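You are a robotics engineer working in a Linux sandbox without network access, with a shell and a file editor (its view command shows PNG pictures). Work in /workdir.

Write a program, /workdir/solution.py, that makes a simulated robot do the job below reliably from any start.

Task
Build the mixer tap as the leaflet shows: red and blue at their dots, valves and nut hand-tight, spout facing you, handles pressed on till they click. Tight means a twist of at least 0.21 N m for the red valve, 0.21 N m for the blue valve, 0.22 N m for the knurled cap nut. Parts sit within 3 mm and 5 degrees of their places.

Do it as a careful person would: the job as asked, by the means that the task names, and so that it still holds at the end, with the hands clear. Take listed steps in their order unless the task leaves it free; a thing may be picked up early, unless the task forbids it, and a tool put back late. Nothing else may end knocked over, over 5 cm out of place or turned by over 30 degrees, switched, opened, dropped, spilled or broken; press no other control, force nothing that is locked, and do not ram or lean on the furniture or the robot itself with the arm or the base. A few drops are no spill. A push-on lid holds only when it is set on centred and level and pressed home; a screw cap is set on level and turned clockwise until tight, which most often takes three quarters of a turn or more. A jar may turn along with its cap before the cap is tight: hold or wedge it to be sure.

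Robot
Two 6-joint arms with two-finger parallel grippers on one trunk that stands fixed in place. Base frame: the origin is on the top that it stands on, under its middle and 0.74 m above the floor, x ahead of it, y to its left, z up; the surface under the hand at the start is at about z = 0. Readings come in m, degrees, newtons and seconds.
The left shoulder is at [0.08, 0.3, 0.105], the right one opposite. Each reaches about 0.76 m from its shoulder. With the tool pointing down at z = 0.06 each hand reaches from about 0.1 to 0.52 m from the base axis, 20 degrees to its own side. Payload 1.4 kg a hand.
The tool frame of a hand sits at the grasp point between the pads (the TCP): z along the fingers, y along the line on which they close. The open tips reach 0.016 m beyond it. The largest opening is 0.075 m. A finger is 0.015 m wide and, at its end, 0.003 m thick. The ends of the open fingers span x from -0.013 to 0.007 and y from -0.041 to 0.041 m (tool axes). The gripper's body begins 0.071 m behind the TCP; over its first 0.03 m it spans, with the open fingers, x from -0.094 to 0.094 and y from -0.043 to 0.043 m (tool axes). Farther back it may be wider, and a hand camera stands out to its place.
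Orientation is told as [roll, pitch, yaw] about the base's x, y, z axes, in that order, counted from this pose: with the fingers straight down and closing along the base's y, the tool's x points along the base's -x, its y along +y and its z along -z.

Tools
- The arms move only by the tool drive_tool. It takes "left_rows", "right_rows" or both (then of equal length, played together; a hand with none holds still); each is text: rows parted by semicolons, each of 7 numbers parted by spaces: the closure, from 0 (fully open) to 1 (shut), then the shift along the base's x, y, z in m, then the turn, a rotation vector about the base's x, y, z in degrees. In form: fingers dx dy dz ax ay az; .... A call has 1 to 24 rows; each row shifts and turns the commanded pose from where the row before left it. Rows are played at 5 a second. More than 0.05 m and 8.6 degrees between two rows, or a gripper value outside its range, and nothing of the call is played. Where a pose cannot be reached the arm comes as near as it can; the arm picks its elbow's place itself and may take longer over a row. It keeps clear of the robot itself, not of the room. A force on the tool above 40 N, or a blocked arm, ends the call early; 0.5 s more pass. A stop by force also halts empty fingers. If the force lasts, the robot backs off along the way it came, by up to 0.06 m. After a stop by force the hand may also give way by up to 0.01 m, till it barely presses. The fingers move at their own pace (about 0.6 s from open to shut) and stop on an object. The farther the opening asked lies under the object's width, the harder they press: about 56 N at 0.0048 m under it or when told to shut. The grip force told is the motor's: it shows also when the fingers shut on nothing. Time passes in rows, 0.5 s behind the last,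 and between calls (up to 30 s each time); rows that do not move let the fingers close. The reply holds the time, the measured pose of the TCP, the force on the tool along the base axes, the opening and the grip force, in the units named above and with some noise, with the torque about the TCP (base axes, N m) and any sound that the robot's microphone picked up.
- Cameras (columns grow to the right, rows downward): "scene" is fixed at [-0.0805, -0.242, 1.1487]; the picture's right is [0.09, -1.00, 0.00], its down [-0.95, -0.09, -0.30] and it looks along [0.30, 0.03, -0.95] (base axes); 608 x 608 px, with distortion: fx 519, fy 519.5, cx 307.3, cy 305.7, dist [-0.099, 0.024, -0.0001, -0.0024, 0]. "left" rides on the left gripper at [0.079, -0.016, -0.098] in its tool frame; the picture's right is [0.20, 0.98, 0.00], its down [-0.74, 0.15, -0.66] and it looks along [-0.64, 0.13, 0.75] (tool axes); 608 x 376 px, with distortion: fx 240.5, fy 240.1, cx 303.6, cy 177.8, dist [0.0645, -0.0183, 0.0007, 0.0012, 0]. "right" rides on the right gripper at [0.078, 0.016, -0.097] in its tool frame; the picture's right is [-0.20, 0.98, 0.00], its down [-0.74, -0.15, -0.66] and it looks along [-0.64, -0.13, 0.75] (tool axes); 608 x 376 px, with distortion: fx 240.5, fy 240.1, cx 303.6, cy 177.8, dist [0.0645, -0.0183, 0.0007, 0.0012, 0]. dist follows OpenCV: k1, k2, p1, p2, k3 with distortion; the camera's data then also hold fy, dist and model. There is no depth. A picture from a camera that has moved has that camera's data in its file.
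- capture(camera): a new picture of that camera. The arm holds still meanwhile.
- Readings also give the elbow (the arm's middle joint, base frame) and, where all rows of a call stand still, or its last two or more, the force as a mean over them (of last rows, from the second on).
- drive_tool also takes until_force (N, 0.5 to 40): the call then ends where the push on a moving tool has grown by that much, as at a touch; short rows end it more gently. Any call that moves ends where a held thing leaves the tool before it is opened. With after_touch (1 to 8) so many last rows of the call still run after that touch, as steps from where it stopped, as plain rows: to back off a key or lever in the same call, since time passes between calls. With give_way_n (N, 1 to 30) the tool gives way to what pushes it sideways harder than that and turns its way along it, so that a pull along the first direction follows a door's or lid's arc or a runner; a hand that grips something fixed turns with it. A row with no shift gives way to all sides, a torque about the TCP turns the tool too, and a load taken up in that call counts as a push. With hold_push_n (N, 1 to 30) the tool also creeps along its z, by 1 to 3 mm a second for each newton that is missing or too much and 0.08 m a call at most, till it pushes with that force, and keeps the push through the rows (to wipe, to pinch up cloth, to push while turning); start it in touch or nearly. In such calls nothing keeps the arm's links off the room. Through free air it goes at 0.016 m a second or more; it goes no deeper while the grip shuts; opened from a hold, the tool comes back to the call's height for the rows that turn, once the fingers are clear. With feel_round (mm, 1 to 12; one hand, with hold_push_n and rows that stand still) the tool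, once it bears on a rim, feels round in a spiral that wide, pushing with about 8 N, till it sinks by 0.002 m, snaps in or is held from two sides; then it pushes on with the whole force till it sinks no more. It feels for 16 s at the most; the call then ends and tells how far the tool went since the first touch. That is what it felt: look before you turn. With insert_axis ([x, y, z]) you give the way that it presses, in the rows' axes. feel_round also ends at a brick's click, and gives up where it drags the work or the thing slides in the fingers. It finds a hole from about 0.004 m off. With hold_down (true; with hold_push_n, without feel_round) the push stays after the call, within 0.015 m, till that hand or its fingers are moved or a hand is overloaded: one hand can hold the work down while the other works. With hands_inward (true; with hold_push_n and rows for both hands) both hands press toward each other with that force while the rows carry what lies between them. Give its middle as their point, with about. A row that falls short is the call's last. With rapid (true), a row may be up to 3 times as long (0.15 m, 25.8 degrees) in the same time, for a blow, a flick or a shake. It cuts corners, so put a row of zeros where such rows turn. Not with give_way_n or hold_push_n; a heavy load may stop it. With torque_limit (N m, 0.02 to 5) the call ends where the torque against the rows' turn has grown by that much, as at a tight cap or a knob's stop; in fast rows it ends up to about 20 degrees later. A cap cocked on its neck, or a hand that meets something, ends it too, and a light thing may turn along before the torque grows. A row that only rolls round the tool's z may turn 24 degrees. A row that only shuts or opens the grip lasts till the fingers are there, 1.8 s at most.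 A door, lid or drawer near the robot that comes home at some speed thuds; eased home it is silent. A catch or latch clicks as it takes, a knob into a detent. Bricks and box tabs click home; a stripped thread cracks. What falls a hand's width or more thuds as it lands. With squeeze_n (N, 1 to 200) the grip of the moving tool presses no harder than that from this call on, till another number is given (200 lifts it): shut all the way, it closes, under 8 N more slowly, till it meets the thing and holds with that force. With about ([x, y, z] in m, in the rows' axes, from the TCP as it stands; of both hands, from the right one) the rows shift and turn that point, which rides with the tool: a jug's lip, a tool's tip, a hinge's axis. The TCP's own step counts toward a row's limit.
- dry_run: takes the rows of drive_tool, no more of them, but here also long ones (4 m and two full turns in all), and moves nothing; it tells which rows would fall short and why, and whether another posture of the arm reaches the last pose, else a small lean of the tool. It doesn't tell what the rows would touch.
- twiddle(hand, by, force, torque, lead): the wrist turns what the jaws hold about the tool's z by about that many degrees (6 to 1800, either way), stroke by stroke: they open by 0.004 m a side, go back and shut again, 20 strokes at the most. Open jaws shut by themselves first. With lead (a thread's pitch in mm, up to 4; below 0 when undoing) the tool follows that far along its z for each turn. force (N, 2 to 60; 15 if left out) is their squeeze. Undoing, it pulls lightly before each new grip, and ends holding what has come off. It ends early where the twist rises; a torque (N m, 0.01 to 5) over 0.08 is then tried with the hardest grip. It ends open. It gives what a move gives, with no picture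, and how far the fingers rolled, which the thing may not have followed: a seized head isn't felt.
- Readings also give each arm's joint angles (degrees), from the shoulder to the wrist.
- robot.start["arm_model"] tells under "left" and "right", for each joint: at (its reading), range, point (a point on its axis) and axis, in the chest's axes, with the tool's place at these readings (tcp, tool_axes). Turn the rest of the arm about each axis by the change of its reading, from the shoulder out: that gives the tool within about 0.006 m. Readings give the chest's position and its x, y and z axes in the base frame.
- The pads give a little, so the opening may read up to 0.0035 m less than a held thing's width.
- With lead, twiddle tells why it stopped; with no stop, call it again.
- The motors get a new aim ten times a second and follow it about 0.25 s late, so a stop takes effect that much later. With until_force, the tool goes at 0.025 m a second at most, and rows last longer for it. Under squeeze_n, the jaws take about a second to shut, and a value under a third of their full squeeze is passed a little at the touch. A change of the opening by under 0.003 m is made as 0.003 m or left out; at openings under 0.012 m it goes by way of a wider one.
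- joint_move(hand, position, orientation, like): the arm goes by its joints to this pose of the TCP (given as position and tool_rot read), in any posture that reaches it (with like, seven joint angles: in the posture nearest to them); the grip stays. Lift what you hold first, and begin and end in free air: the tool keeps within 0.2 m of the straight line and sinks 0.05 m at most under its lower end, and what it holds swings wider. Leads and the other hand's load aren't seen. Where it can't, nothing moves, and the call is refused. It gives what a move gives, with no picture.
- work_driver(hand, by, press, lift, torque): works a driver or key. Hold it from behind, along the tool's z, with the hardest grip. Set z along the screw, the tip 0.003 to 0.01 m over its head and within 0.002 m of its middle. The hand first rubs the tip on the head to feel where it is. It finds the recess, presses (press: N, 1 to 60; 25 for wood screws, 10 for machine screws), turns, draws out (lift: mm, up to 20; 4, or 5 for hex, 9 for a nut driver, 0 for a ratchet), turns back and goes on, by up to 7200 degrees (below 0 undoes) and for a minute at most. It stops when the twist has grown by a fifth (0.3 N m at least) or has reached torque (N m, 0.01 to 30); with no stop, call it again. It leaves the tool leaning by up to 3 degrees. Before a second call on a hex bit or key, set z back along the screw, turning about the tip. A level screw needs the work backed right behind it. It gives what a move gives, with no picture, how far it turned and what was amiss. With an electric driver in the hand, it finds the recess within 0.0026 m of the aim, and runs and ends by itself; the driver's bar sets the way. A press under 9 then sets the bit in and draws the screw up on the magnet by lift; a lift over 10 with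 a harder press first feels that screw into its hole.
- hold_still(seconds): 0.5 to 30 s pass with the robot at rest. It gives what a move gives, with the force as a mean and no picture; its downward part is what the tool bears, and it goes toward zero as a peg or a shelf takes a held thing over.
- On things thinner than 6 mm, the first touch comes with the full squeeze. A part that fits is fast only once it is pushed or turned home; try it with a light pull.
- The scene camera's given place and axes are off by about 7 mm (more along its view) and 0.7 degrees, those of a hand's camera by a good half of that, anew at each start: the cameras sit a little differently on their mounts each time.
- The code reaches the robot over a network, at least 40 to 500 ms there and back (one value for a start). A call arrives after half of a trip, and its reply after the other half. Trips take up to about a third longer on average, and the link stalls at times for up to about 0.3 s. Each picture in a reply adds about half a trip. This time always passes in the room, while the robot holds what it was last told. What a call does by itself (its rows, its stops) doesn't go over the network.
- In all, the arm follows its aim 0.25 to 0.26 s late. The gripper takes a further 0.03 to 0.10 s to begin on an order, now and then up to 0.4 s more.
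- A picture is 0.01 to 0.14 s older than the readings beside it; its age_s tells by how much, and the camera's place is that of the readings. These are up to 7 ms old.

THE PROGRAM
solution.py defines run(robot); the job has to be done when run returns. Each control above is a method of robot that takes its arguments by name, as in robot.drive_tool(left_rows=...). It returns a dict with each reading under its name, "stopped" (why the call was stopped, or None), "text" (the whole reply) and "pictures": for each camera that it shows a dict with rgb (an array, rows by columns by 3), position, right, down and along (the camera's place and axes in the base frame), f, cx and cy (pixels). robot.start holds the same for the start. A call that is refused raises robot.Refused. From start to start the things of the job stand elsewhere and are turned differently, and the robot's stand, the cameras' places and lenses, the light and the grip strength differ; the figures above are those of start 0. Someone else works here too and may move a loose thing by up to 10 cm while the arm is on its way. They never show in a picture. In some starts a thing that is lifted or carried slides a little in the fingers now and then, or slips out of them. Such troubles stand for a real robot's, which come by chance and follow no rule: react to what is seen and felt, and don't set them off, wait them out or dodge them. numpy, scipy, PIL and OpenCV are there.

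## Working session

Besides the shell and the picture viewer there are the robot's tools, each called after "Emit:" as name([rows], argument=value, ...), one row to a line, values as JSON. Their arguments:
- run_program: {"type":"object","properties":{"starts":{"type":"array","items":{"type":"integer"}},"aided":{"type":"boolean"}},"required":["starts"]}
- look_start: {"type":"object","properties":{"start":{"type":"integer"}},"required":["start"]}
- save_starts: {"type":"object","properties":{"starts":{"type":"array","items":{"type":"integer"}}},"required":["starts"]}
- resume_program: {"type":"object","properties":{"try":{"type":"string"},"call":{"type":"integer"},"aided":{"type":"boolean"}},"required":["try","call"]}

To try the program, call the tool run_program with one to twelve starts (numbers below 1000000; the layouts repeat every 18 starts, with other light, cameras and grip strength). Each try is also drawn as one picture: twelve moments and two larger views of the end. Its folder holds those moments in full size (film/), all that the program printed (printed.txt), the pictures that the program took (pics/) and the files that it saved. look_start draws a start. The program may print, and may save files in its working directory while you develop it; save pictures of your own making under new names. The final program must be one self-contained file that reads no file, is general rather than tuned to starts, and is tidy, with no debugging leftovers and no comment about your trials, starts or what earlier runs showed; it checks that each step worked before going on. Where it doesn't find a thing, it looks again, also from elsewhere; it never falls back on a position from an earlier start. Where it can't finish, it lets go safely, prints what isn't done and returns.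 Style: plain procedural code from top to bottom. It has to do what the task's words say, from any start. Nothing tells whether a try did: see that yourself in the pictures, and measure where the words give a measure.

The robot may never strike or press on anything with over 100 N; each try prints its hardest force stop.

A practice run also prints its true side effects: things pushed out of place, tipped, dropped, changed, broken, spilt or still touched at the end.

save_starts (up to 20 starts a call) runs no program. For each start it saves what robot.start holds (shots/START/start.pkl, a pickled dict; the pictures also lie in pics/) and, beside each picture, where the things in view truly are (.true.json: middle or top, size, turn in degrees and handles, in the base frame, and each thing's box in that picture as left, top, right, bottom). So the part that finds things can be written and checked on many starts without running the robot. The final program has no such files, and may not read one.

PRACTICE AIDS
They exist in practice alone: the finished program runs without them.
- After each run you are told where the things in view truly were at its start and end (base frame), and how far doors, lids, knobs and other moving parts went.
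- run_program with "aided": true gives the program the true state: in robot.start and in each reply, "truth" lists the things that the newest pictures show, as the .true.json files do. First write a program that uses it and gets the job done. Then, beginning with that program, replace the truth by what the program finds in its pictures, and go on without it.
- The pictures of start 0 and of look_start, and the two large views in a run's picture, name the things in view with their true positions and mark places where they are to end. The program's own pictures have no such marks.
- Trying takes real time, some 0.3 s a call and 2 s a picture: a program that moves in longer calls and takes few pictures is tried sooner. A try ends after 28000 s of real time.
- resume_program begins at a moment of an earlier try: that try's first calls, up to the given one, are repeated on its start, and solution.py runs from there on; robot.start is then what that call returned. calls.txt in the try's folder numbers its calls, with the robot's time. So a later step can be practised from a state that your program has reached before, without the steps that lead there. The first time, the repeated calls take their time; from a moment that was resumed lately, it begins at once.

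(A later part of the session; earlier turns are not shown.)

```bash
cd /workdir; cat src/f_find.py src/j_run.py
```

```text
# ---------------------------------------------------------------- finding the loose things

MAP_X, MAP_Y = np.arange(-360, 301, 2.0), np.arange(-350, 401, 2.0)
PLACES = grid(MAP_X[::2], MAP_Y[::2], [20])
NEAR = shift(grid(*[np.arange(-4.5, 4.6, 1.5)] * 2, [0]))


def tones(rgb):
    """Redness, blueness and brightness on a log scale, counted from the table's."""
    r, g, b = np.moveaxis(np.log(rgb + np.float32(6)), -1, 0)
    return np.stack([r - g, b - g, g], axis=-1) - S.table_tone


def has_colour(rgb, colour):
    red, blue, light = np.moveaxis(tones(rgb), -1, 0)
    plain = blue - red > 0.27
    return {"plain": plain, "grey": (blue - red > 0.36) & (light < 0.3) & (light > -0.7) & (blue > 0.2),
            "white": plain & (light > 0.1), "black": light < -0.55,
            "red": (red > 0.3) & (blue > -0.05), "blue": (blue > 0.55) & (red < -0.3),
            "brass": (blue < -0.2) | (light > 0.4)}[colour]


def uncovered(view, solids):
    """The free part of a picture without what these cylinders cover."""
    free = view.free.copy()
    circle = rim(1, 0)[:, :2]
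    for solid in solids:
        across = circle @ np.linalg.svd((solid[3:6] - solid[:3])[None])[2][1:] * (solid[6] + 2)
        local = carry(inverse(view.eye), np.r_[solid[:3] + across, solid[3:6] + across])
        if local[:, 2].max() > 20:
            cv2.fillConvexPoly(free, cv2.convexHull(pixels(view, local).clip(-3000, 3000).astype(np.int32)), 0)
    return free


def table_map(views):
    """The table from above: at each place the middle one of the colours that the pictures show there."""
    places = grid(MAP_X, MAP_Y, [8])
    layers = np.full((len(views), len(places), 3), np.inf, np.float32)
    for layer, view in zip(layers, views):
        uv = project(view, places)
        seen = (sample(uncovered(view, TAP_SOLIDS), uv, cv2.INTER_NEAREST) > 0) & (length(places - origin(view.eye)) < 430)
        layer[seen] = sample(view.rgb, uv[seen])
    count = np.isfinite(layers[..., 0]).sum(0)
    layers.sort(axis=0)
    middle = np.nan_to_num(layers[np.maximum(count - 1, 0) // 2, np.arange(len(places))], posinf=0)
    return middle.reshape(len(MAP_X), len(MAP_Y), 3), (count > 0).reshape(len(MAP_X), len(MAP_Y))


def find_slab(evidence, half, yaws, border=(8, 8, 8)):
    """The pose of the rectangle that is most marked on the map inside and least along its border."""
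    reach = int(max(half) / 2) + 12
    offsets = grid(*[np.arange(-reach, reach + 1) * 2.0] * 2, [0])
    best, best_score = None, 0.0
    for yaw in yaws:
        x, y, _ = carry(spin(2, -yaw), offsets).T
        inside = (abs(x) < half[0]) & (abs(y) < half[1])
        around = (x > -half[0] - border[0]) & (x < half[0] + border[1]) & (abs(y) < half[1] + border[2]) & ~inside
        kernel = (inside / inside.sum() - around / around.sum()).reshape(2 * reach + 1, -1)
        scores = cv2.filter2D(evidence.astype(np.float32), -1, kernel, borderType=cv2.BORDER_CONSTANT)
        i, j = np.unravel_index(scores.argmax(), scores.shape)
        if scores[i, j] > best_score:
            best, best_score = shift([MAP_X[i], MAP_Y[j], 0]) @ spin(2, yaw), scores[i, j]
    note("slab", half, best_score, numbers(best))  #D
    return best if best_score > 0.4 else None


def circle_seeds(view, free, radii, height):
    """Where level circles of these radii and this height may lie, by the votes of the picture's edges."""
    field = edge_map(view)
    strength = length(field) * free
    rows, columns = np.nonzero(strength > 0.25)
    angle = np.arctan2(field[rows, columns, 1], field[rows, columns, 0]) / 2
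    uv = np.c_[columns, rows]
    if len(uv) == 0:
        return np.zeros((0, 3))
    points = on_level(view, uv, height)
    along = on_level(view, uv + np.c_[-np.sin(angle), np.cos(angle)], height) - points
    weights = strength[rows, columns] * np.minimum(length(along), 3) * (length(points - origin(view.eye)) < 400)
    normal = np.cross(unit(along), UP)
    votes = sum(np.histogram2d(*(points + way * r * normal)[:, :2].T, (MAP_X, MAP_Y), weights=weights)[0]
                for r in radii for way in (1, -1))
    votes = cv2.GaussianBlur(votes, (0, 0), 0.7)
    peaks = np.argwhere((votes == cv2.dilate(votes, np.ones((7, 7)))) & (votes > 0.12 * sum(radii)))
    peaks = peaks[np.argsort(-votes[tuple(peaks.T)])[:60]]
    return np.c_[MAP_X[peaks[:, 0]] + 1, MAP_Y[peaks[:, 1]] + 1, np.full(len(peaks), height)]


def colour_seeds(view, free, colour, height, smallest, largest):
    mask = has_colour(cv2.GaussianBlur(view.rgb, (0, 0), 0.8), colour) & (free > 0)
    points = [(on_level(view, uv, height)[0], uv, area) for uv, area in zip(*blobs(mask))]
    return [point for point, uv, area in points if smallest < patch_radius(view, uv, area, point) < largest]


def paint_share(view, sort, pose):
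    """How much of a thing's marked points shows the colours that it should."""
    shares = []
    for colour, points in sort.paint:
        uv = project(view, carry(pose, points))
        uv = uv[is_free(view, uv)]
        shares.append(has_colour(sample(view.rgb, uv), colour).mean() if len(uv) else 0.7)
    return np.mean(shares)


def peg_seats():
    return [carry(tray.pose, [x, y, PEG_SEAT]) for tray in known("tray") for x, y, _ in PEGS]


def grounded(sort, pose):
    """A standing part, whose outline tells little of its distance, set on what it stands on."""
    for seat in peg_seats() * (sort.height < 6):
        if length(origin(pose) - seat) < 11:
            return shift(seat)
    level = min(sort.supports, key=lambda support: abs(support - pose[2, 3]))
    if tilt(pose) < 12 and pose[2, 3] < level + min(sort.height, 8):
        return shift([pose[0, 3], pose[1, 3], level]) @ spin(2, yaw_of(pose))
    return pose


def likeliest(view, sort, poses, hiding):
    return max((best_pose(view, sort.form, NEAR @ pose, hiding) for pose in poses), key=lambda best: best[1])[0]


def judge(view, sort, poses, hiding):
    """Fits a thing at the best of some poses and scores how well the picture bears it out."""
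    pose = likeliest(view, sort, poses, hiding)
    lean, up = (0.2, 0.15) if sort.falls and tilt(pose) < 12 else (3, 2)
    found = fit([view], sort.form, pose, [lean, lean, 8, 4, 4, up], shift(carry(pose, sort.middle)), hiding,
                reaches=(3, 2, 1.5, 1.5))
    return scored(view, sort, found, hiding)


def scored(view, sort, found, hiding):
    """Adds to a fit how much of the thing shows, and how well its edges and its colours agree with the picture."""
    points, ways = seen_outline(view, sort.form, found.pose, hiding)
    found.share = len(points) / max(len(outline(sort.form, origin(inverse(found.pose) @ view.eye))[0]), 1)
    found.edges = found.evidence = 0.0
    if len(points) > 7:
        scores, uv = edge_scores(view, points, ways), project(view, points)
        crowding = np.exp(-0.02 * length(uv[:, None] - uv) ** 2).sum(1)
        found.edges, found.evidence = scores.mean(), np.sum((scores - 0.15) / crowding)
    paint = 0.6 if sort.falls and tilt(found.pose) > 40 else paint_share(view, sort, found.pose)
    found.score = found.edges * min(0.25 + paint, 1)
    return found


def lying(point, level, yaws):
    """Poses of a part on its side with this level of its axis at the point."""
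    return shift(point) @ spin(2, yaws) @ spin(1, 90) @ shift([0, 0, -level])


def supports(point):
    """The heights at which a thing could rest at this place."""
    if not (MAP_X[0] < point[0] < MAP_X[-1] and MAP_Y[0] < point[1] < 337) or distances(point, S.leaflet).min() < 0:
        return []
    levels = [0]
    for item in S.things:
        if item.kind.name in SLABS:
            outside = (abs(carry(inverse(item.pose), point)[:2]) - SLABS[item.kind.name]).max()
            if outside < 6:
                levels = levels[:int(outside > -12)] + [item.kind.height]
    return levels


def guesses(view, free, sort):
    """Groups of poses, one group for each place in the picture where such a thing may be."""
    groups = []
    for support in sort.supports:
        if sort.name.endswith("valve"):
            found = [lying(point, 25, np.arange(0, 360, 12))
                     for point in colour_seeds(view, free, sort.colour, support + 15.3, 9, 30)]
            found += [[shift(point - 25 * UP)] for point in colour_seeds(view, free, sort.colour, support + 25, 9, 30)]
        elif sort.name.endswith("handle"):
            found = [shift(point - 28 * UP) @ spin(2, np.arange(0, 90, 8))
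                     for point in colour_seeds(view, free, sort.colour, support + 28, 4, 12)]
        else:
            found = [shift(point - sort.top * UP) @ spin(2, np.arange(0, 360, 7 if sort.symmetry else 360))
                     for point in circle_seeds(view, free, sort.radii, support + sort.top)]
        groups += [poses for poses in found if support in supports(carry(poses[0], sort.middle))][:4]
    return groups + [[shift(seat)] for seat in peg_seats() if sort.height < 6 and is_free(view, project(view, seat))]


def agreement(views, sort, pose, hiding):
    """Fits a thing in all pictures that should show it; returns its mean pose and its mean score."""
    middle = carry(pose, sort.middle)
    views = sorted((v for v in views if is_free(v, project(v, middle))), key=lambda v: length(origin(v.eye) - middle))
    finds = [(v, judge(v, sort, [pose], hiding)) for v in views[:8]]
    finds = [(found, found.share**2 * (150 / max(length(origin(v.eye) - middle), 150)) ** 2)
             for v, found in finds if found.share > 0.4]
    if not finds:
        return pose, 0.0
    scores, weights = np.array([found.score for found, _ in finds]), np.array([weight for _, weight in finds])
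    pivot = shift(middle)
    moves = numbers(inverse(pivot) @ np.array([found.pose for found, _ in finds]) @ inverse(pose) @ pivot)
    move = np.average(moves, axis=0, weights=weights * np.maximum(scores, 0.01) ** 4)
    return pivot @ motion(move) @ inverse(pivot) @ pose, scores @ weights / (weights.sum() + 0.05)


def standing_finds(views, sort, hiding):
    return [judge(view, sort, poses, hiding)
            for view in views for poses in guesses(view, uncovered(view, hiding), sort)]


def busy_map(views, hiding):
    """How many edges that no known thing explains the pictures show over each place on the table."""
    total, count = np.zeros(len(PLACES)), np.ones(len(PLACES))
    for view in views:
        free, uv = uncovered(view, hiding), project(view, PLACES)
        seen = (sample(free, uv, cv2.INTER_NEAREST) > 0) & (length(PLACES - origin(view.eye)) < 380)
        total += sample(cv2.GaussianBlur(length(edge_map(view)) * free, (0, 0), 4), uv) * seen
        count += seen
    return cv2.GaussianBlur((total / count).reshape(len(MAP_X[::2]), -1), (0, 0), 2)


def busy_places(views, hiding):
    """The places where something unknown shows that was not there at first."""
    busy = busy_map(views, hiding) - 0.7 * S.first_busy
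    peaks = np.flatnonzero((busy == cv2.dilate(busy, np.ones((11, 11)))) & (busy > 0.025))
    return [place for place in PLACES[peaks[np.argsort(-busy.ravel()[peaks])]] if supports(place)][:7]


def toppled_finds(views, sort, hiding):
    """Fits a part on its side or on its head round each place that shows something unknown."""
    finds = []
    for place in busy_places(views, hiding):
        showing = [v for v in views if is_free(v, project(v, place + 15 * NEAR[:, :3, 3] / 4.5)).all()
                   and not hidden(place[None], origin(v.eye), TAP_SOLIDS, -10)[0]]
        for view in sorted(showing, key=lambda v: length((origin(v.eye) - place) * [1, 1, 0.5]))[:2]:
            blurred = Record(**{**vars(view), "edges": cv2.GaussianBlur(edge_map(view), (0, 0), 1.5)})
            for slope, roll in sort.falls:
                fallen = lifted(laid(sort, slope, roll), max(supports(place)))
                reaches = abs(carry(fallen, balls_of(sort)[:, :3])[:, :2]).max(0) + 6
                offsets = shift(grid(*[np.arange(-reach, reach, 3) for reach in reaches], [0]))
                tries = [best_pose(blurred, sort.form, shift(place * [1, 1, 0]) @ spin(2, yaw) @ offsets @ fallen, hiding)
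                         for yaw in np.arange(0, 360 if slope < 150 else 90, 7.5)]
                finds += [judge(view, sort, [pose], hiding) for pose, _ in sorted(tries, key=lambda t: -t[1])[:3]]
    return finds


def candidates(views, sort, finder):
    """The poses at which the pictures may show a thing of this kind, with their scores, the likeliest first."""
    hiding = screens()
    finds = [found for found in finder(views, sort, hiding) if found.score > 0.15 and found.share > 0.45]
    poses = []
    for found in sorted(finds, key=lambda f: -f.score * min(f.share, 0.8)):
        if all(length(carry(found.pose, sort.form.solids[-1, 3:6]) - carry(p, sort.form.solids[-1, 3:6])) > 9 for p in poses):
            poses.append(found.pose)
    return sorted((agreement(views, sort, pose, hiding) for pose in poses[:7]), key=lambda c: -c[1])


def find_furnishings(views):
    """Finds the leaflet, the tray, the spout's rest and the near edge of the other kit on a map of the table."""
    picture, seen = table_map(views)
    S.table_tone = S.table_tone + np.median(tones(picture[seen]), axis=0)
    leaflet = find_slab(has_colour(picture, "white") & seen, (8, 215), np.arange(-20, 21), (10, 0, 12))
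    if leaflet is not None:
        S.leaflet = leaflet_blocks(leaflet, 222)
    grey = has_colour(picture, "grey") & seen
    for sort in (TRAY, REST):
        yaw = sum(yaw_of(item.pose) for item in known(sort.name))
        pose = find_slab(grey, SLABS[sort.name], yaw + np.arange(-45, 46) * (2 if sort is REST else 1))
        if pose is not None:
            S.things = [item for item in S.things if item.kind is not sort] + [thing(sort, pose)]
            grey &= (distances(grid(MAP_X, MAP_Y, [0]), blocks_of(S.things[-1])[-1:]) > 8).reshape(grey.shape)
    other = cv2.morphologyEx((has_colour(picture, "plain") | ~seen).astype(np.uint8), cv2.MORPH_OPEN, np.ones((5, 5)))
    places = grid(MAP_X[::4], MAP_Y[::4], [0])[other[::4, ::4].ravel() > 0]
    places = places[(abs(places[:, 1] - 342) < 22) & (abs(places[:, 0]) < 200)]
    slabs = [b for item in S.things if item.kind.name in SLABS for b in blocks_of(item)]
    S.clutter = [pillar(place, 5, 55) for place in places[distances(places, S.leaflet + slabs).min(1) > 14]]


def missing(sort):
    return sum(job.kind is sort for job in STEPS) - sum(item.kind is sort for item in S.things)


def is_decoy(sort, pose, score):
    """Whether what looks like a part is an empty holder on the tray, or something else that was there at first."""
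    middle = carry(pose, sort.middle)
    if sort.falls and sort.symmetry != 1 and any(length((middle - seat)[:2]) < 18 for seat in peg_seats()):
        return True
    return (all(length(middle - place) > 35 for place in S.first_places)
            and agreement(S.first_views, sort, pose, TAP_SOLIDS)[1] > 0.7 * score)


def doubts(sort, pose):
    """How often a part of this kind has been reached for in vain at this place."""
    return sum(name == sort.name and length(place - carry(pose, sort.middle)) < 15 for name, place in S.in_vain)


def add_things(views, sort, finders, least):
    """Notes the missing things of a kind that the pictures show."""
    found = [pair for finder in finders if missing(sort) for pair in candidates(views, sort, finder)]
    for pose, score in sorted(found, key=lambda pair: -pair[1] * 0.75 ** doubts(sort, pair[0])):
        others = [carry(item.pose, item.kind.middle) for item in S.things if item.kind.name in KINDS]
        alone = all(length(carry(pose, sort.middle) - other) > 22 for other in others)
        note("  candidate", sort.name, score, alone, numbers(pose)) if len(finders) > 1 and missing(sort) else 0  #D
        if (missing(sort) and alone and score * 0.75 ** doubts(sort, pose) > least
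                and not is_decoy(sort, pose, score)):
            S.things.append(thing(sort, grounded(sort, pose), score=score))
            S.clutter = [b for b in S.clutter if distances(np.array([*b[:2], 0]), blocks_of(S.things[-1])).min() > 12]
            note("found", sort.name, score, numbers(pose))  #D
            truth_of(S.things[-1]) if len(S.first_places) else 0  #D


def take_stock(views, strictness):
    """Brings the list of the things on the table up to date."""
    find_furnishings(views)
    for item in [item for item in S.things if item.kind.name in KINDS and not item.fitted]:
        if agreement(views, item.kind, item.pose, screens(item))[1] < 0.6 * min(item.kind.least, item.score):
            S.things.remove(item)
    for sort in KINDS.values():
        add_things(views, sort, [standing_finds], sort.least)
    for sort in KINDS.values():
        add_things(views, sort, [standing_finds] + [toppled_finds] * bool(sort.falls), strictness * sort.least)
    for rest, spout in zip(known("rest"), known("spout")):
        if length(origin(rest.pose) - origin(spout.pose)) < 130 and rest.pose[:3, 0] @ spout.pose[:3, 0] < 0:
            rest.pose = rest.pose @ spin(2, 180)
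    if not S.first_views and not any(missing(sort) for sort in KINDS.values()):
        S.first_views, S.first_busy = views, busy_map(views, screens())
        S.first_places = [carry(item.pose, item.kind.middle) for item in S.things if item.kind.name in KINDS]


def survey(centre, radius, most):
    """Pictures that show each place on the table within the radius twice."""
    cells = grid(np.arange(-340, 281, 35), np.arange(-335, 331, 35), [20])
    foot = origin(arm_foot(S.errors))
    cells = cells[(length((cells - centre)[:, :2]) < radius) & (length(cells - foot) > 100) & (length(cells - foot) < 660)
                  & (cells[:, 0] > foot[0] - 30) & (distances(cells, ROOM + S.leaflet).min(1) > 0)]
    q = lookouts()
    q = q[S.chance.random(len(q)) < 0.7]
    seen, distance, eyes = in_sight(q, cells)
    seen &= (distance < 380) & ((eyes[:, 2, 3, None] - 20) / distance > 0.6)
    useful = seen.sum(1) > 0.2 * seen.sum(1).max()
    q, seen, eyes = q[useful], seen[useful], eyes[useful]
    seen &= ~np.array([hidden(cells, origin(eye), TAP_SOLIDS, -8) for eye in eyes])
    need, chosen, views = np.full(len(cells), 2), [], []
    while len(chosen) < most and (seen @ need**2).max() > 1:
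        best = np.argmax(seen @ need**2)
        chosen.append(q[best])
        need = np.maximum(need - seen[best], 0)
        seen[abs(q - q[best]).max(1) < 25] = False
    while chosen:
        if try_travel(chosen.pop(np.argmin([abs(goal - S.q).max() for goal in chosen]))):
            views.append(look())
    return views


# ---------------------------------------------------------------- the whole job

def move_aside(plan):
    take(plan)
    put_down(alike(plan.item.kind, plan.goal))


def find_missing(sorts):
    """Looks the table over again, and from close by where a part was lost, until parts of these kinds are known."""
    for radius, strictness in ((110, 1), (200, 0.8), (300, 0.65)):
        if any(missing(sort) for sort in sorts):
            take_stock(survey(np.zeros(3), 1000, 14) + survey(S.lost_at, radius, 5), strictness)


def prepare():
    """Moves the parts that can't go straight to their places, or that the growing tap would shield."""
    find_missing(KINDS.values())
    for item in [item for item in S.things if item.kind.name in KINDS]:
        last = max(i for i, job in enumerate(STEPS) if job.kind is item.kind)
        coming = [b for job in STEPS[:last] for b in blocks_of(thing(job.kind, part_pose(job, job.seat)))]
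        direct = [plan.cost for plan in easiest(fitting_plans(item, item.pose, STEPS[last], coming))] + [np.inf]
        note("prepare", item.kind.name, direct[0])  #D
        if direct[0] > 9 and item.kind.height > 6:
            plans = moving_plans(item, STEPS[last], coming)
            if plans and plans[0].cost < direct[0] + 2:
                move_aside(plans[0])


def fetch(job):
    """Gets a part for the step into the hand, in a grasp that can bring it to its place."""
    if not known(job.kind.name):
        S.lost_at, S.in_vain = job.site, []
        raise Failed("the %s was not found" % job.kind.name)
    for _ in range(4):
        items = known(job.kind.name)
        direct = [plan for item in items for plan in easiest(fitting_plans(item, item.pose, job))]
        easy = any(plan.cost < 12 for plan in direct)
        moves = [] if easy else [plan for item in items for plan in moving_plans(item, job)[:1]]
        if not direct + moves:
            forget(items[0])
            break
        plan = min(direct + moves, key=lambda plan: plan.cost + 2 * (plan in moves))
        if plan in direct:
            take(plan)
            return
        move_aside(plan)
    raise Failed("the %s can't be taken where it is" % job.kind.name)


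def fitted_by(job):
    return next((item for item in S.things if item.fitted is job), None)


def fit_part(job):
    """Does one step of the leaflet, or what is left of it."""
    if not fitted_by(job) and missing(job.kind) and length((S.lost_at - job.site)[:2]) < 15:
        S.things.append(thing(job.kind, part_pose(job, job.rest), job))
        check_seat(job, fitted_by(job))
    if not fitted_by(job):
        find_missing(KINDS.values())
        fetch(job)
        insert(job)
        if job.pinch:
            centre_ring(job, fitted_by(job))
        check_seat(job, fitted_by(job))
    item = fitted_by(job)
    item.pose = part_pose(job, job.rest, yaw_of(item.pose))
    if job.kind.name.endswith(("valve", "nut")):
        screw_down(job, item)
    if job is SPOUT_STEP:
        aim_spout(job, item, 4)
    if job is NUT_STEP:
        keep_spout_aimed()
    if job.kind.name.endswith("handle"):
        press_home(job, item)
    item.pose = part_pose(job, job.seat, yaw_of(item.pose))


def keep_spout_aimed():
    """Swivels the spout back if it has been turned, and then makes sure that the nut is still tight."""
    for _ in range(3):
        if not aim_spout(SPOUT_STEP, fitted_by(SPOUT_STEP), 2.5):
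            return
        screw_down(NUT_STEP, fitted_by(NUT_STEP))


def persist(action, *arguments):
    """Does something, and when it goes wrong frees the hand and tries again."""
    S.tried = []
    for tries in range(10):
        try:
            if tries:
                free_hand()
            return action(*arguments)
        except (Failed, ValueError) as problem:
            print("Trouble:", problem)
            note("TROUBLE", problem, traceback.format_exc() if isinstance(problem, ValueError) else "")  #D
    raise Failed("it went wrong too often")


def get_ready():
    """Finds the tap, learns the arm's errors and finds the parts."""
    views = calibrate() + survey(np.zeros(3), 1000, 14)
    checkpoint("cal")  #D
    take_stock(views, 1)
    S.unknown = 0
    checkpoint("det")  #D


def begin(robot):
    S.robot, S.closure, S.held, S.lost_at, S.things, S.clutter = robot, 0.0, None, np.zeros(3), [], []
    S.unknown, S.leaflet, S.table_tone = 85, leaflet_blocks(shift([190, 0, 0]), 330), 0
    S.first_views, S.first_places, S.first_busy, S.in_vain = [], [], 0, []
    S.foot_guess, S.errors, S.chance = origin(ARM_FOOT), np.zeros(24), np.random.default_rng(0)
    take_reading(robot.start)


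def park():
    """Leaves the hand empty, open and high over the table."""
    free_hand()
    set_opening(75)
    travel(HIGH_POSTURES[1] + [S.q[0], 0, 0, 0, 0, 0])


def run(robot):
    begin(robot)
    left = list(STEPS)
    try:
        raise_hands()
        persist(get_ready)
        persist(prepare)
        while left:
            persist(fit_part, left[0])
            left.pop(0)
        persist(keep_spout_aimed)
        print("The tap is built.")
    except Failed as problem:
        print("Not done, since %s: %s." % (problem, ", ".join(job.kind.name for job in left) or "aiming the spout"))
    try:
        persist(park)
    except Failed:
        print("The hand could not be brought clear.")
```

```bash
cd /workdir; cat src/g_plan.py src/h_handle.py
```

```text
# ---------------------------------------------------------------- choosing a grasp

END_ON = -39  # the lean at which the camera looks along the axis of a held part


def grasp(grip, lean):
    """The pose of the tool in the frame of the part that it holds."""
    level, _, reach = grip
    corner = 0.5 + 2.5 * np.clip(lean / 30, -1, 1) * (reach <= 4 and level < 3)
    return shift([0, 0, level]) @ attitude(0, lean) @ shift([-corner, 0, reach - FINGER_TIP])


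def pose_costs(poses, rise, opening, blocks):
    """How awkward it is to come down by so much to each of these poses of the tool; infinite where it can't be."""
    q = joints_for(poses)
    high = joints_for(shift(rise * UP) @ poses)
    margin = np.minimum(joint_margin(q), joint_margin(high))
    stretch = np.nan_to_num(np.minimum(q[:, 2], high[:, 2]))
    costs = np.full(len(poses), np.inf)
    good = np.flatnonzero((margin > 5) & (stretch > 30))
    if len(good):
        balls = hand_balls(opening)
        balls[:, 3] += np.clip((-balls[:, 2] - 10) / 16, 0, 4)
        room = arm_room(q[good], balls, blocks)
        costs[good] = (np.where(room.min(1) > -0.6, 0, np.inf) + (np.clip(1 - room / 7, 0, 2) ** 2).sum(1) * 4
                       + np.clip(1 - margin[good] / 20, 0, 1) * 2 + np.clip(1 - stretch[good] / 60, 0, 1) * 3
                       + (q[good, 5] / 130) ** 2 + ((q[good, 4] - 90) / 50) ** 2
                       + np.clip(abs(q[good, 0]) / 15 - 5, 0, None) ** 2 + np.clip(q[good, 2] / 10 - 14, 0, None))
    return costs


def place_costs(poses, rise, grip, blocks):
    return pose_costs(poses, rise, grip[1] + 8, blocks) + ((172 - tilt(poses)) / 25) ** 2


def swivel_costs(sort, goals):
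    """Puts a price on a spout or a handle that is turned otherwise than at the first of its goals."""
    turns = azimuth(goals[:, :3, 0]) - azimuth(goals[0, :3, 0])
    return abs(wrap(turns)) / 12 * (sort.symmetry == 1) + 5 * (abs(wrap(4 * turns)) > 8) * (sort.symmetry == 4)


def nearby(blocks, point, radius=520):
    return [b for b, gap in zip(blocks, distances(point, blocks)) if gap < (radius if b[7] > 150 else 190)]


def level_frame(pose):
    """The same pose, turned about its own axis until its y axis is level."""
    return pose @ spin(2, azimuth(pose[2, :2])) if 20 < tilt(pose) < 160 else pose


def own_blocks(sort, pose, grip):
    """What the fingers must keep clear of on the part that they take: its tube, or what is wider than the grip."""
    blocks = blocks_of(thing(sort, pose))
    return blocks[1:] if sort.symmetry == 1 else [b for b, solid in zip(blocks, sort.form.solids) if solid[6] > grip[1] / 2 + 4]


def repeat_costs(picks):
    """Puts a price on grasps like those that have been tried in vain."""
    changes = [numbers(inverse(pick) @ picks) for pick in S.tried]
    return 3.0 * sum((length(change[:, :3]) < 18) & (length(change[:, 3:]) < 20) for change in changes)


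def grasp_plans(item, pose, goals, rise, grips, coming=()):
    """Ways to take a part from a pose and bring it to one of the goal poses, the easiest first."""
    sort = item.kind
    headings = np.arange(0, 360, 90 if sort.symmetry == 4 else 10)
    frame = pose if sort.symmetry == 4 else level_frame(pose)
    blocks = obstacles(item) + list(coming)
    around, here = nearby(blocks, origin(pose)), nearby(blocks, origin(goals[0]))
    plans = []
    for (rank, grip), lean in itertools.product(enumerate(grips), np.arange(-175, 180, 5)):
        holds = inverse(pose) @ frame @ spin(2, headings) @ grasp(grip, lean)
        picks = pose @ holds
        steep, bank = 180 - tilt(picks), np.degrees(np.arcsin(abs(picks[:, 2, 1])))
        usable = (steep < 62) & (bank < 22) & (180 - tilt(goals @ holds[:, None]).max(1) < 75)
        if not usable.any():
            continue
        there = around + own_blocks(sort, pose, grip)
        holds, picks, gaps = holds[usable], picks[usable], (5.5, 3)
        cost = np.array([pose_costs(picks, 45, grip[1] + 2 * gap, there) + 6 / gap for gap in gaps])
        gap = np.take(gaps, cost.argmin(0))
        cost = cost.min(0) + (steep[usable] / 45) ** 2 + (bank[usable] / 12) ** 2 + 2.5 * rank + repeat_costs(picks)
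        cost += np.clip(1 - abs(lean - END_ON) / 35, 0, 1) * 3 * bool(sort.falls)
        cost += np.clip(lean / 20 - 0.5, 0, None) ** 2 * 2 * (sort.height < 6)
        choices = np.argsort(cost)[:len(cost) if sort.symmetry == 1 else 1]
        for i in choices[np.isfinite(cost[choices])]:
            total = cost[i] + place_costs(goals @ holds[i], rise, grip, here) + swivel_costs(sort, goals)
            if np.isfinite(total.min()):
                plans.append(Record(cost=total.min(), item=item, grip=grip, gap=gap[i], pick=picks[i],
                                    goal=goals[total.argmin()], lean=lean))
    return sorted(plans, key=lambda plan: plan.cost)


def easiest(plans):
    """The first of the plans, as a list of one or none, whose grasp keeps the arm off the robot's body."""
    for plan in plans[:40]:
        inward = unit((origin(arm_foot(S.errors)) - origin(plan.pick)) * [1, 1, 0])
        if reachable([lifted(plan.pick, 45), plan.pick, shift(7 * inward - 4 * UP) @ plan.pick]):
            return [plan]
    return []


def free_spots(item, coming=()):
    """Places on the table, well apart, where there is room to put a part down and to take it anew."""
    spots = grid(np.arange(-240, 161, 20), np.arange(-280, 281, 20), [0])
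    room = distances(spots, obstacles(item)[1:] + list(coming)).min(1)
    reach = length(spots - origin(arm_foot(S.errors)))
    room[(reach < 190) | (abs(bearing(spots)) > 65)] = 0
    costs = np.clip(100 - room, 0, None) + 0.25 * abs(reach - 320) + 0.05 * length(spots - origin(item.pose))
    chosen = []
    for i in np.argsort(costs):
        if room[i] > 48 and len(chosen) < 6 and all(length(spots[i] - other) > 65 for other in chosen):
            chosen.append(spots[i])
    return chosen


def fitting_plans(item, pose, job, coming=()):
    """Ways to take a part from a pose straight to its place on the tap."""
    grips = [grip for grip in item.kind.grips if grip[1] == item.kind.grips[0][1]]
    return grasp_plans(item, pose, goal_poses(job), hover_height(job), grips, coming)


def resting_poses(item, spot, blocks):
    """Poses in which a part may be left at a spot: standing if it stands now and can, or else on its side."""
    sort, yaws = item.kind, bearing(spot) + 180 + np.array([0, -35, 35, -75, 75, -110, 110, 180])
    if sort.symmetry != 1 and tilt(item.pose) < 40:
        return shift([spot])
    fall = sort.falls[int(sort.symmetry == 1 and item.pose[2, 1] < 0)] if sort.falls else (90, 0)
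    poses = shift(spot) @ spin(2, yaws) @ laid(sort, *fall)
    return poses[clearances(poses, balls_of(sort), blocks).min(1) > 8]


def alike(sort, pose):
    """The poses in which a part would look the same."""
    return pose @ spin(2, np.arange(0, 360, 360 // sort.symmetry if sort.symmetry else 10))


def moving_plans(item, job, coming=()):
    """Ways to put a part down elsewhere, best such that it can go from there to its place."""
    sort, rests, plans = item.kind, [], []
    for spot in free_spots(item, coming):
        for pose in resting_poses(item, spot, obstacles(item)[1:] + list(coming)):
            rests.append((min([plan.cost for plan in fitting_plans(item, pose, job, coming)] + [30]), pose))
    for later, pose in sorted(rests, key=lambda rest: rest[0]):
        if len(plans) > 4 or (plans and later > min(plan.cost for plan in plans)):
            break
        for plan in easiest(grasp_plans(item, item.pose, alike(sort, pose), 40, sort.grips)):
            plan.cost += later
            plans.append(plan)
    return sorted(plans, key=lambda plan: plan.cost)


# ---------------------------------------------------------------- taking and putting down

def settle(pose, point, across, up, tries):
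    """Glides to a pose again and again until a point of the tool is about this near its place; returns what is left."""
    for slack in 1 + 0.3 * np.arange(tries):
        went = glide(pose)
        off = carry(tool(), point) - carry(pose, point)
        note("  settle", off, S.reading["right_force"])  #D
        check_hold()
        if length(off) > 3 and (not went or length(np.array(S.reading["right_force"])) > 18):
            nudge(off)
            raise Failed("the hand met something")
        if length(off[:2]) < across * slack**0.5 and abs(off[2]) < up * slack:
            break
    return off


def lower(depth, give, step=3.0):
    """Lowers the hand by this much, unless it lags by more than give; returns how far it lags."""
    def height():
        return carry(tool(), FINGER_TIP * UP)[2]

    top, asked = height(), 0.0
    while top - height() < depth - 0.6 and asked - (top - height()) < give:
        way = min(step, depth - (top - height()) + 0.8)
        nudge(-way * UP, 4.1)
        asked += way
        note("  lower", asked, top - height(), S.reading["right_force"])  #D
        check_hold()
    return asked - (top - height())


def forget(item):
    S.lost_at = carry(item.pose, item.kind.middle)
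    S.things = [other for other in S.things if other is not item]


def doubt(item):
    S.in_vain.append((item.kind.name, carry(item.pose, item.kind.middle)))


def inspect(item, first):
    """Measures a loose thing from where the hand is; fails if it is not there."""
    view, sort, hiding = look(), item.kind, screens(item)
    pivot, starts = shift(carry(item.pose, sort.middle)), [item.pose]
    if first:
        starts = [shift(near) @ pivot @ spin(2, yaw) @ inverse(pivot) @ item.pose
                  for near in grid((-4, 4), (-4, 4), [0]) for yaw in ((0, -8, 8) if sort.symmetry else [0])]
    lean, across = 0.3 if tilt(item.pose) < 2 else 3, 2.5 if first else 1.5
    found = fit([view], sort.form, likeliest(view, sort, starts, hiding), [lean, lean, 8, across, across, 1.2],
                pivot, hiding, item.pose, (3, 2, 1.5, 1.5))
    scored(view, sort, found, hiding)
    note("inspect", sort.name, found.score, found.edges, found.match, found.share, found.x)  #D
    keep(view, "inspect", [(sort.name, found.pose)])  #D
    if found.share < 0.3 or not (found.score > min(0.2, 0.55 * item.score) or found.edges > (0.5 if first else 0.3)):
        doubt(item)
        forget(item)
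        raise Failed("the %s is no longer where it was" % sort.name)
    item.pose = found.pose


def check_hold():
    """Fails if the held part has left the fingers, or if they now hold it at another place."""
    item = S.held
    if item and S.opening < 2.5:
        item.pose, S.held = tool() @ S.hold, None
        forget(item)
        raise Failed("the %s slipped out of the fingers" % item.kind.name)
    if item and abs(S.opening - S.grip_opening) > 3:
        raise Failed("the %s slid in the fingers" % item.kind.name)


def grip_frame(view):
    """A frame in the held part, between the pads, with y across them and z away from the camera."""
    point = carry(S.hold, S.grip[0] * UP)
    ray = point - origin(true_mount(S.errors))
    return view.tool @ shift(point) @ spin(1, azimuth(ray[[2, 0]]))


def fit_hold(view, hiding, slide, swing, bank, reach):
    """Fits the held part, supposing that it has slid down, swung and banked by so much since the last look."""
    sort = S.held.kind
    wobble = 5 if sort.height < 6 else 1.5
    spread = np.array([wobble, 8, wobble, 3, 0.4, 1.5])
    last, pivot = lifted(view.tool @ S.hold, -slide), grip_frame(view)
    start = pivot @ motion([0, swing, bank, 0, 0, 0]) @ inverse(pivot) @ last
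    if sort.symmetry:
        start, _ = best_pose(view, sort.form, start @ spin(2, np.arange(-16, 16.1, 0.5)), hiding)
    slips = pivot @ shift(grid(np.arange(-reach, reach + 0.1, 0.75), (-0.6, 0, 0.6), (-reach / 2, 0, reach / 2)))
    start, _ = best_pose(view, sort.form, slips @ inverse(pivot) @ start, hiding)
    found = scored(view, sort, fit([view], sort.form, start, spread, pivot, hiding, last, (2.5, 2, 1.5, 1.5)), hiding)
    edge_on = sort.height < 6 and abs(found.pose[:3, 2] @ pivot[:3, 2]) < 0.14
    found.worth = 2 * found.evidence - 3 * length(found.x / spread) - 0.6 * slide - 99 * edge_on
    found.slide = slide  #D
    return found


def measure_hold(view, hiding=None):
    """Measures how the part sits between the fingers, with a wider search where it shows less well than before."""
    check_hold()
    sort = S.held.kind
    found = fit_hold(view, hiding, 0, 0, 0, 1.5)
    if found.edges < 0.88 * S.hold_edges:
        slips = np.r_[grid([0], np.arange(-24, 25, 4), [0]),
                      grid([0], np.arange(-16, 17, 8), (-15, 15)) if sort.height < 6 else grid((6, 12, 18), np.arange(-24, 25, 8), [0])]
        found = max([found] + [fit_hold(view, hiding, *slip, 6) for slip in slips], key=lambda found: found.worth)
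    S.hold, S.held.pose, S.hold_edges = inverse(view.tool) @ found.pose, found.pose, found.edges
    note("hold", sort.name, found.edges, found.match, found.slide, found.x, S.opening, "bank", np.degrees(S.hold[1, 2]))  #D
    keep(view, "hold", [(sort.name, found.pose)])  #D
    if found.match < 0.3 or (sort.height < 6 and abs(S.hold[1, 2]) > 0.17):
        raise Failed("the %s sits badly in the fingers" % sort.name)


def shut_on(item, grip):
    """Shuts the fingers on a part; the pads bring it to their middle and square it."""
    hold, wide = inverse(tool()) @ item.pose, S.opening
    point = carry(hold, grip[0] * UP)
    skew = np.cross(hold[:3, 2], unit(hold[:3, 2] * [1, 0, 1])) * (item.kind.height > 6)
    set_opening(0, squeeze_n=item.kind.squeeze)
    note("gripped", S.opening, S.reading["right_gripper_force"], point)  #D
    if not -4 < S.opening - grip[1] < 2.5:
        set_opening(wide)
        doubt(item)
        if doubts(item.kind, item.pose) > 1:
            forget(item)
        raise Failed("the fingers did not shut on the %s as they should" % item.kind.name)
    S.hold = motion([*np.degrees(skew), point[0], 0, point[2]]) @ shift(-point) @ hold
    S.held, S.grip, S.grip_opening, S.hold_edges = item, grip, S.opening, np.inf


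def take(plan):
    """Takes a part as planned, after two looks from close by, and lifts it."""
    item, (level, width, reach) = plan.item, plan.grip
    hold = inverse(plan.pick) @ item.pose
    point = carry(hold, level * UP)
    top = max(b[7] for b in blocks_of(item)[:1 if item.kind.symmetry == 1 else None])
    note("take", item.kind.name, "lean", plan.lean, "cost", plan.cost, plan.grip, plan.gap, joints_for(plan.pick))  #D
    S.tried.append(plan.pick)
    set_opening(width + 2 * plan.gap)
    travel(joints_for(lifted(plan.pick, min(top + 38 - plan.pick[2, 3], 70))))
    inspect(item, True)
    settle(lifted(item.pose @ inverse(hold), max(top + 19 - plan.pick[2, 3], 10) if top < 35 else 22), point, 2, 3, 2)
    inspect(item, False)
    settle(lifted(item.pose @ inverse(hold), 5), point, 9, 9, 1)
    if length(settle(item.pose @ inverse(hold), point, 1.2, 0.7, 9)) > 3:
        raise Failed("the fingers did not get round the %s" % item.kind.name)
    if not reach:
        lower(2.5, 4, 2)
    shut_on(item, plan.grip)
    pin = distances(origin(item.pose) * [1, 1, 0], ROOM[3:7]).min() < 0
    withdraw(max(40, (STUD_TOP + 14 - item.pose[2, 3]) * pin))
    measure_hold(look())


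def placing_pose(goals, rise):
    """The easiest pose of the tool that brings the part, as it is held, to one of the goals."""
    blocks = nearby(obstacles(), origin(goals[0]))
    for extra in (0, 2, 5, 10, 20):
        places = lifted(goals @ inverse(S.hold), extra)
        costs = place_costs(places, rise - extra, S.grip, blocks) + swivel_costs(S.held.kind, goals)
        if np.isfinite(costs.min()):
            return lifted(places[costs.argmin()], -extra)
    raise Failed("the %s can't be brought to its place as it is held" % S.held.kind.name)


def let_go(rise):
    S.held.pose = tool() @ S.hold
    S.held = None
    set_opening(min(S.opening + 9, 75))
    withdraw(rise)


def put_down(goals):
    """Sets the held part down gently on the table."""
    travel(joints_for(lifted(placing_pose(goals, 40), 40)))
    measure_hold(look())
    settle(lifted(placing_pose(goals, 40), 6), np.zeros(3), 3, 3, 2)
    lower(12, 5)
    let_go(45)


def put_away():
    """Sets the held part down at a free spot by feel, since it may hang lower than was last seen."""
    item, balls = S.held, balls_of(S.held.kind)
    pose = tool() @ S.hold
    underside = np.r_[carry(pose, balls[:, :3]).mean(0)[:2], (carry(pose, balls[:, :3])[:, 2] - balls[:, 3]).min()]
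    for spot in free_spots(item):
        hovers = shift(spot + 35 * UP) @ spin(2, np.arange(0, 360, 15)) @ shift(-underside) @ tool()
        blocks = nearby(obstacles(), spot)
        costs = place_costs(lifted(hovers, -15), 15, S.grip, blocks)
        costs[clearances(lifted(hovers, -35) @ S.hold, balls, blocks[1:]).min(1) < 8] = np.inf
        if np.isfinite(costs.min()) and try_travel(joints_for(hovers[costs.argmin()])):
            lower(45, 8, 4)
            let_go(45)
            forget(item)
            return
    raise Failed("there is no place to put the %s down" % item.kind.name)


def free_hand():
    """Gets the hand empty and clear of things."""
    if S.held:
        S.grip_opening = S.opening
        check_hold()
    elif S.closure == 1 and S.opening > 2.5:
        set_opening(S.opening + 10)
    for _ in range(3):
        if arm_room(S.q[None], moving_balls(), obstacles()).min() < (30 if S.held else 15):
            withdraw(35)
    if S.held:
        put_away()
```

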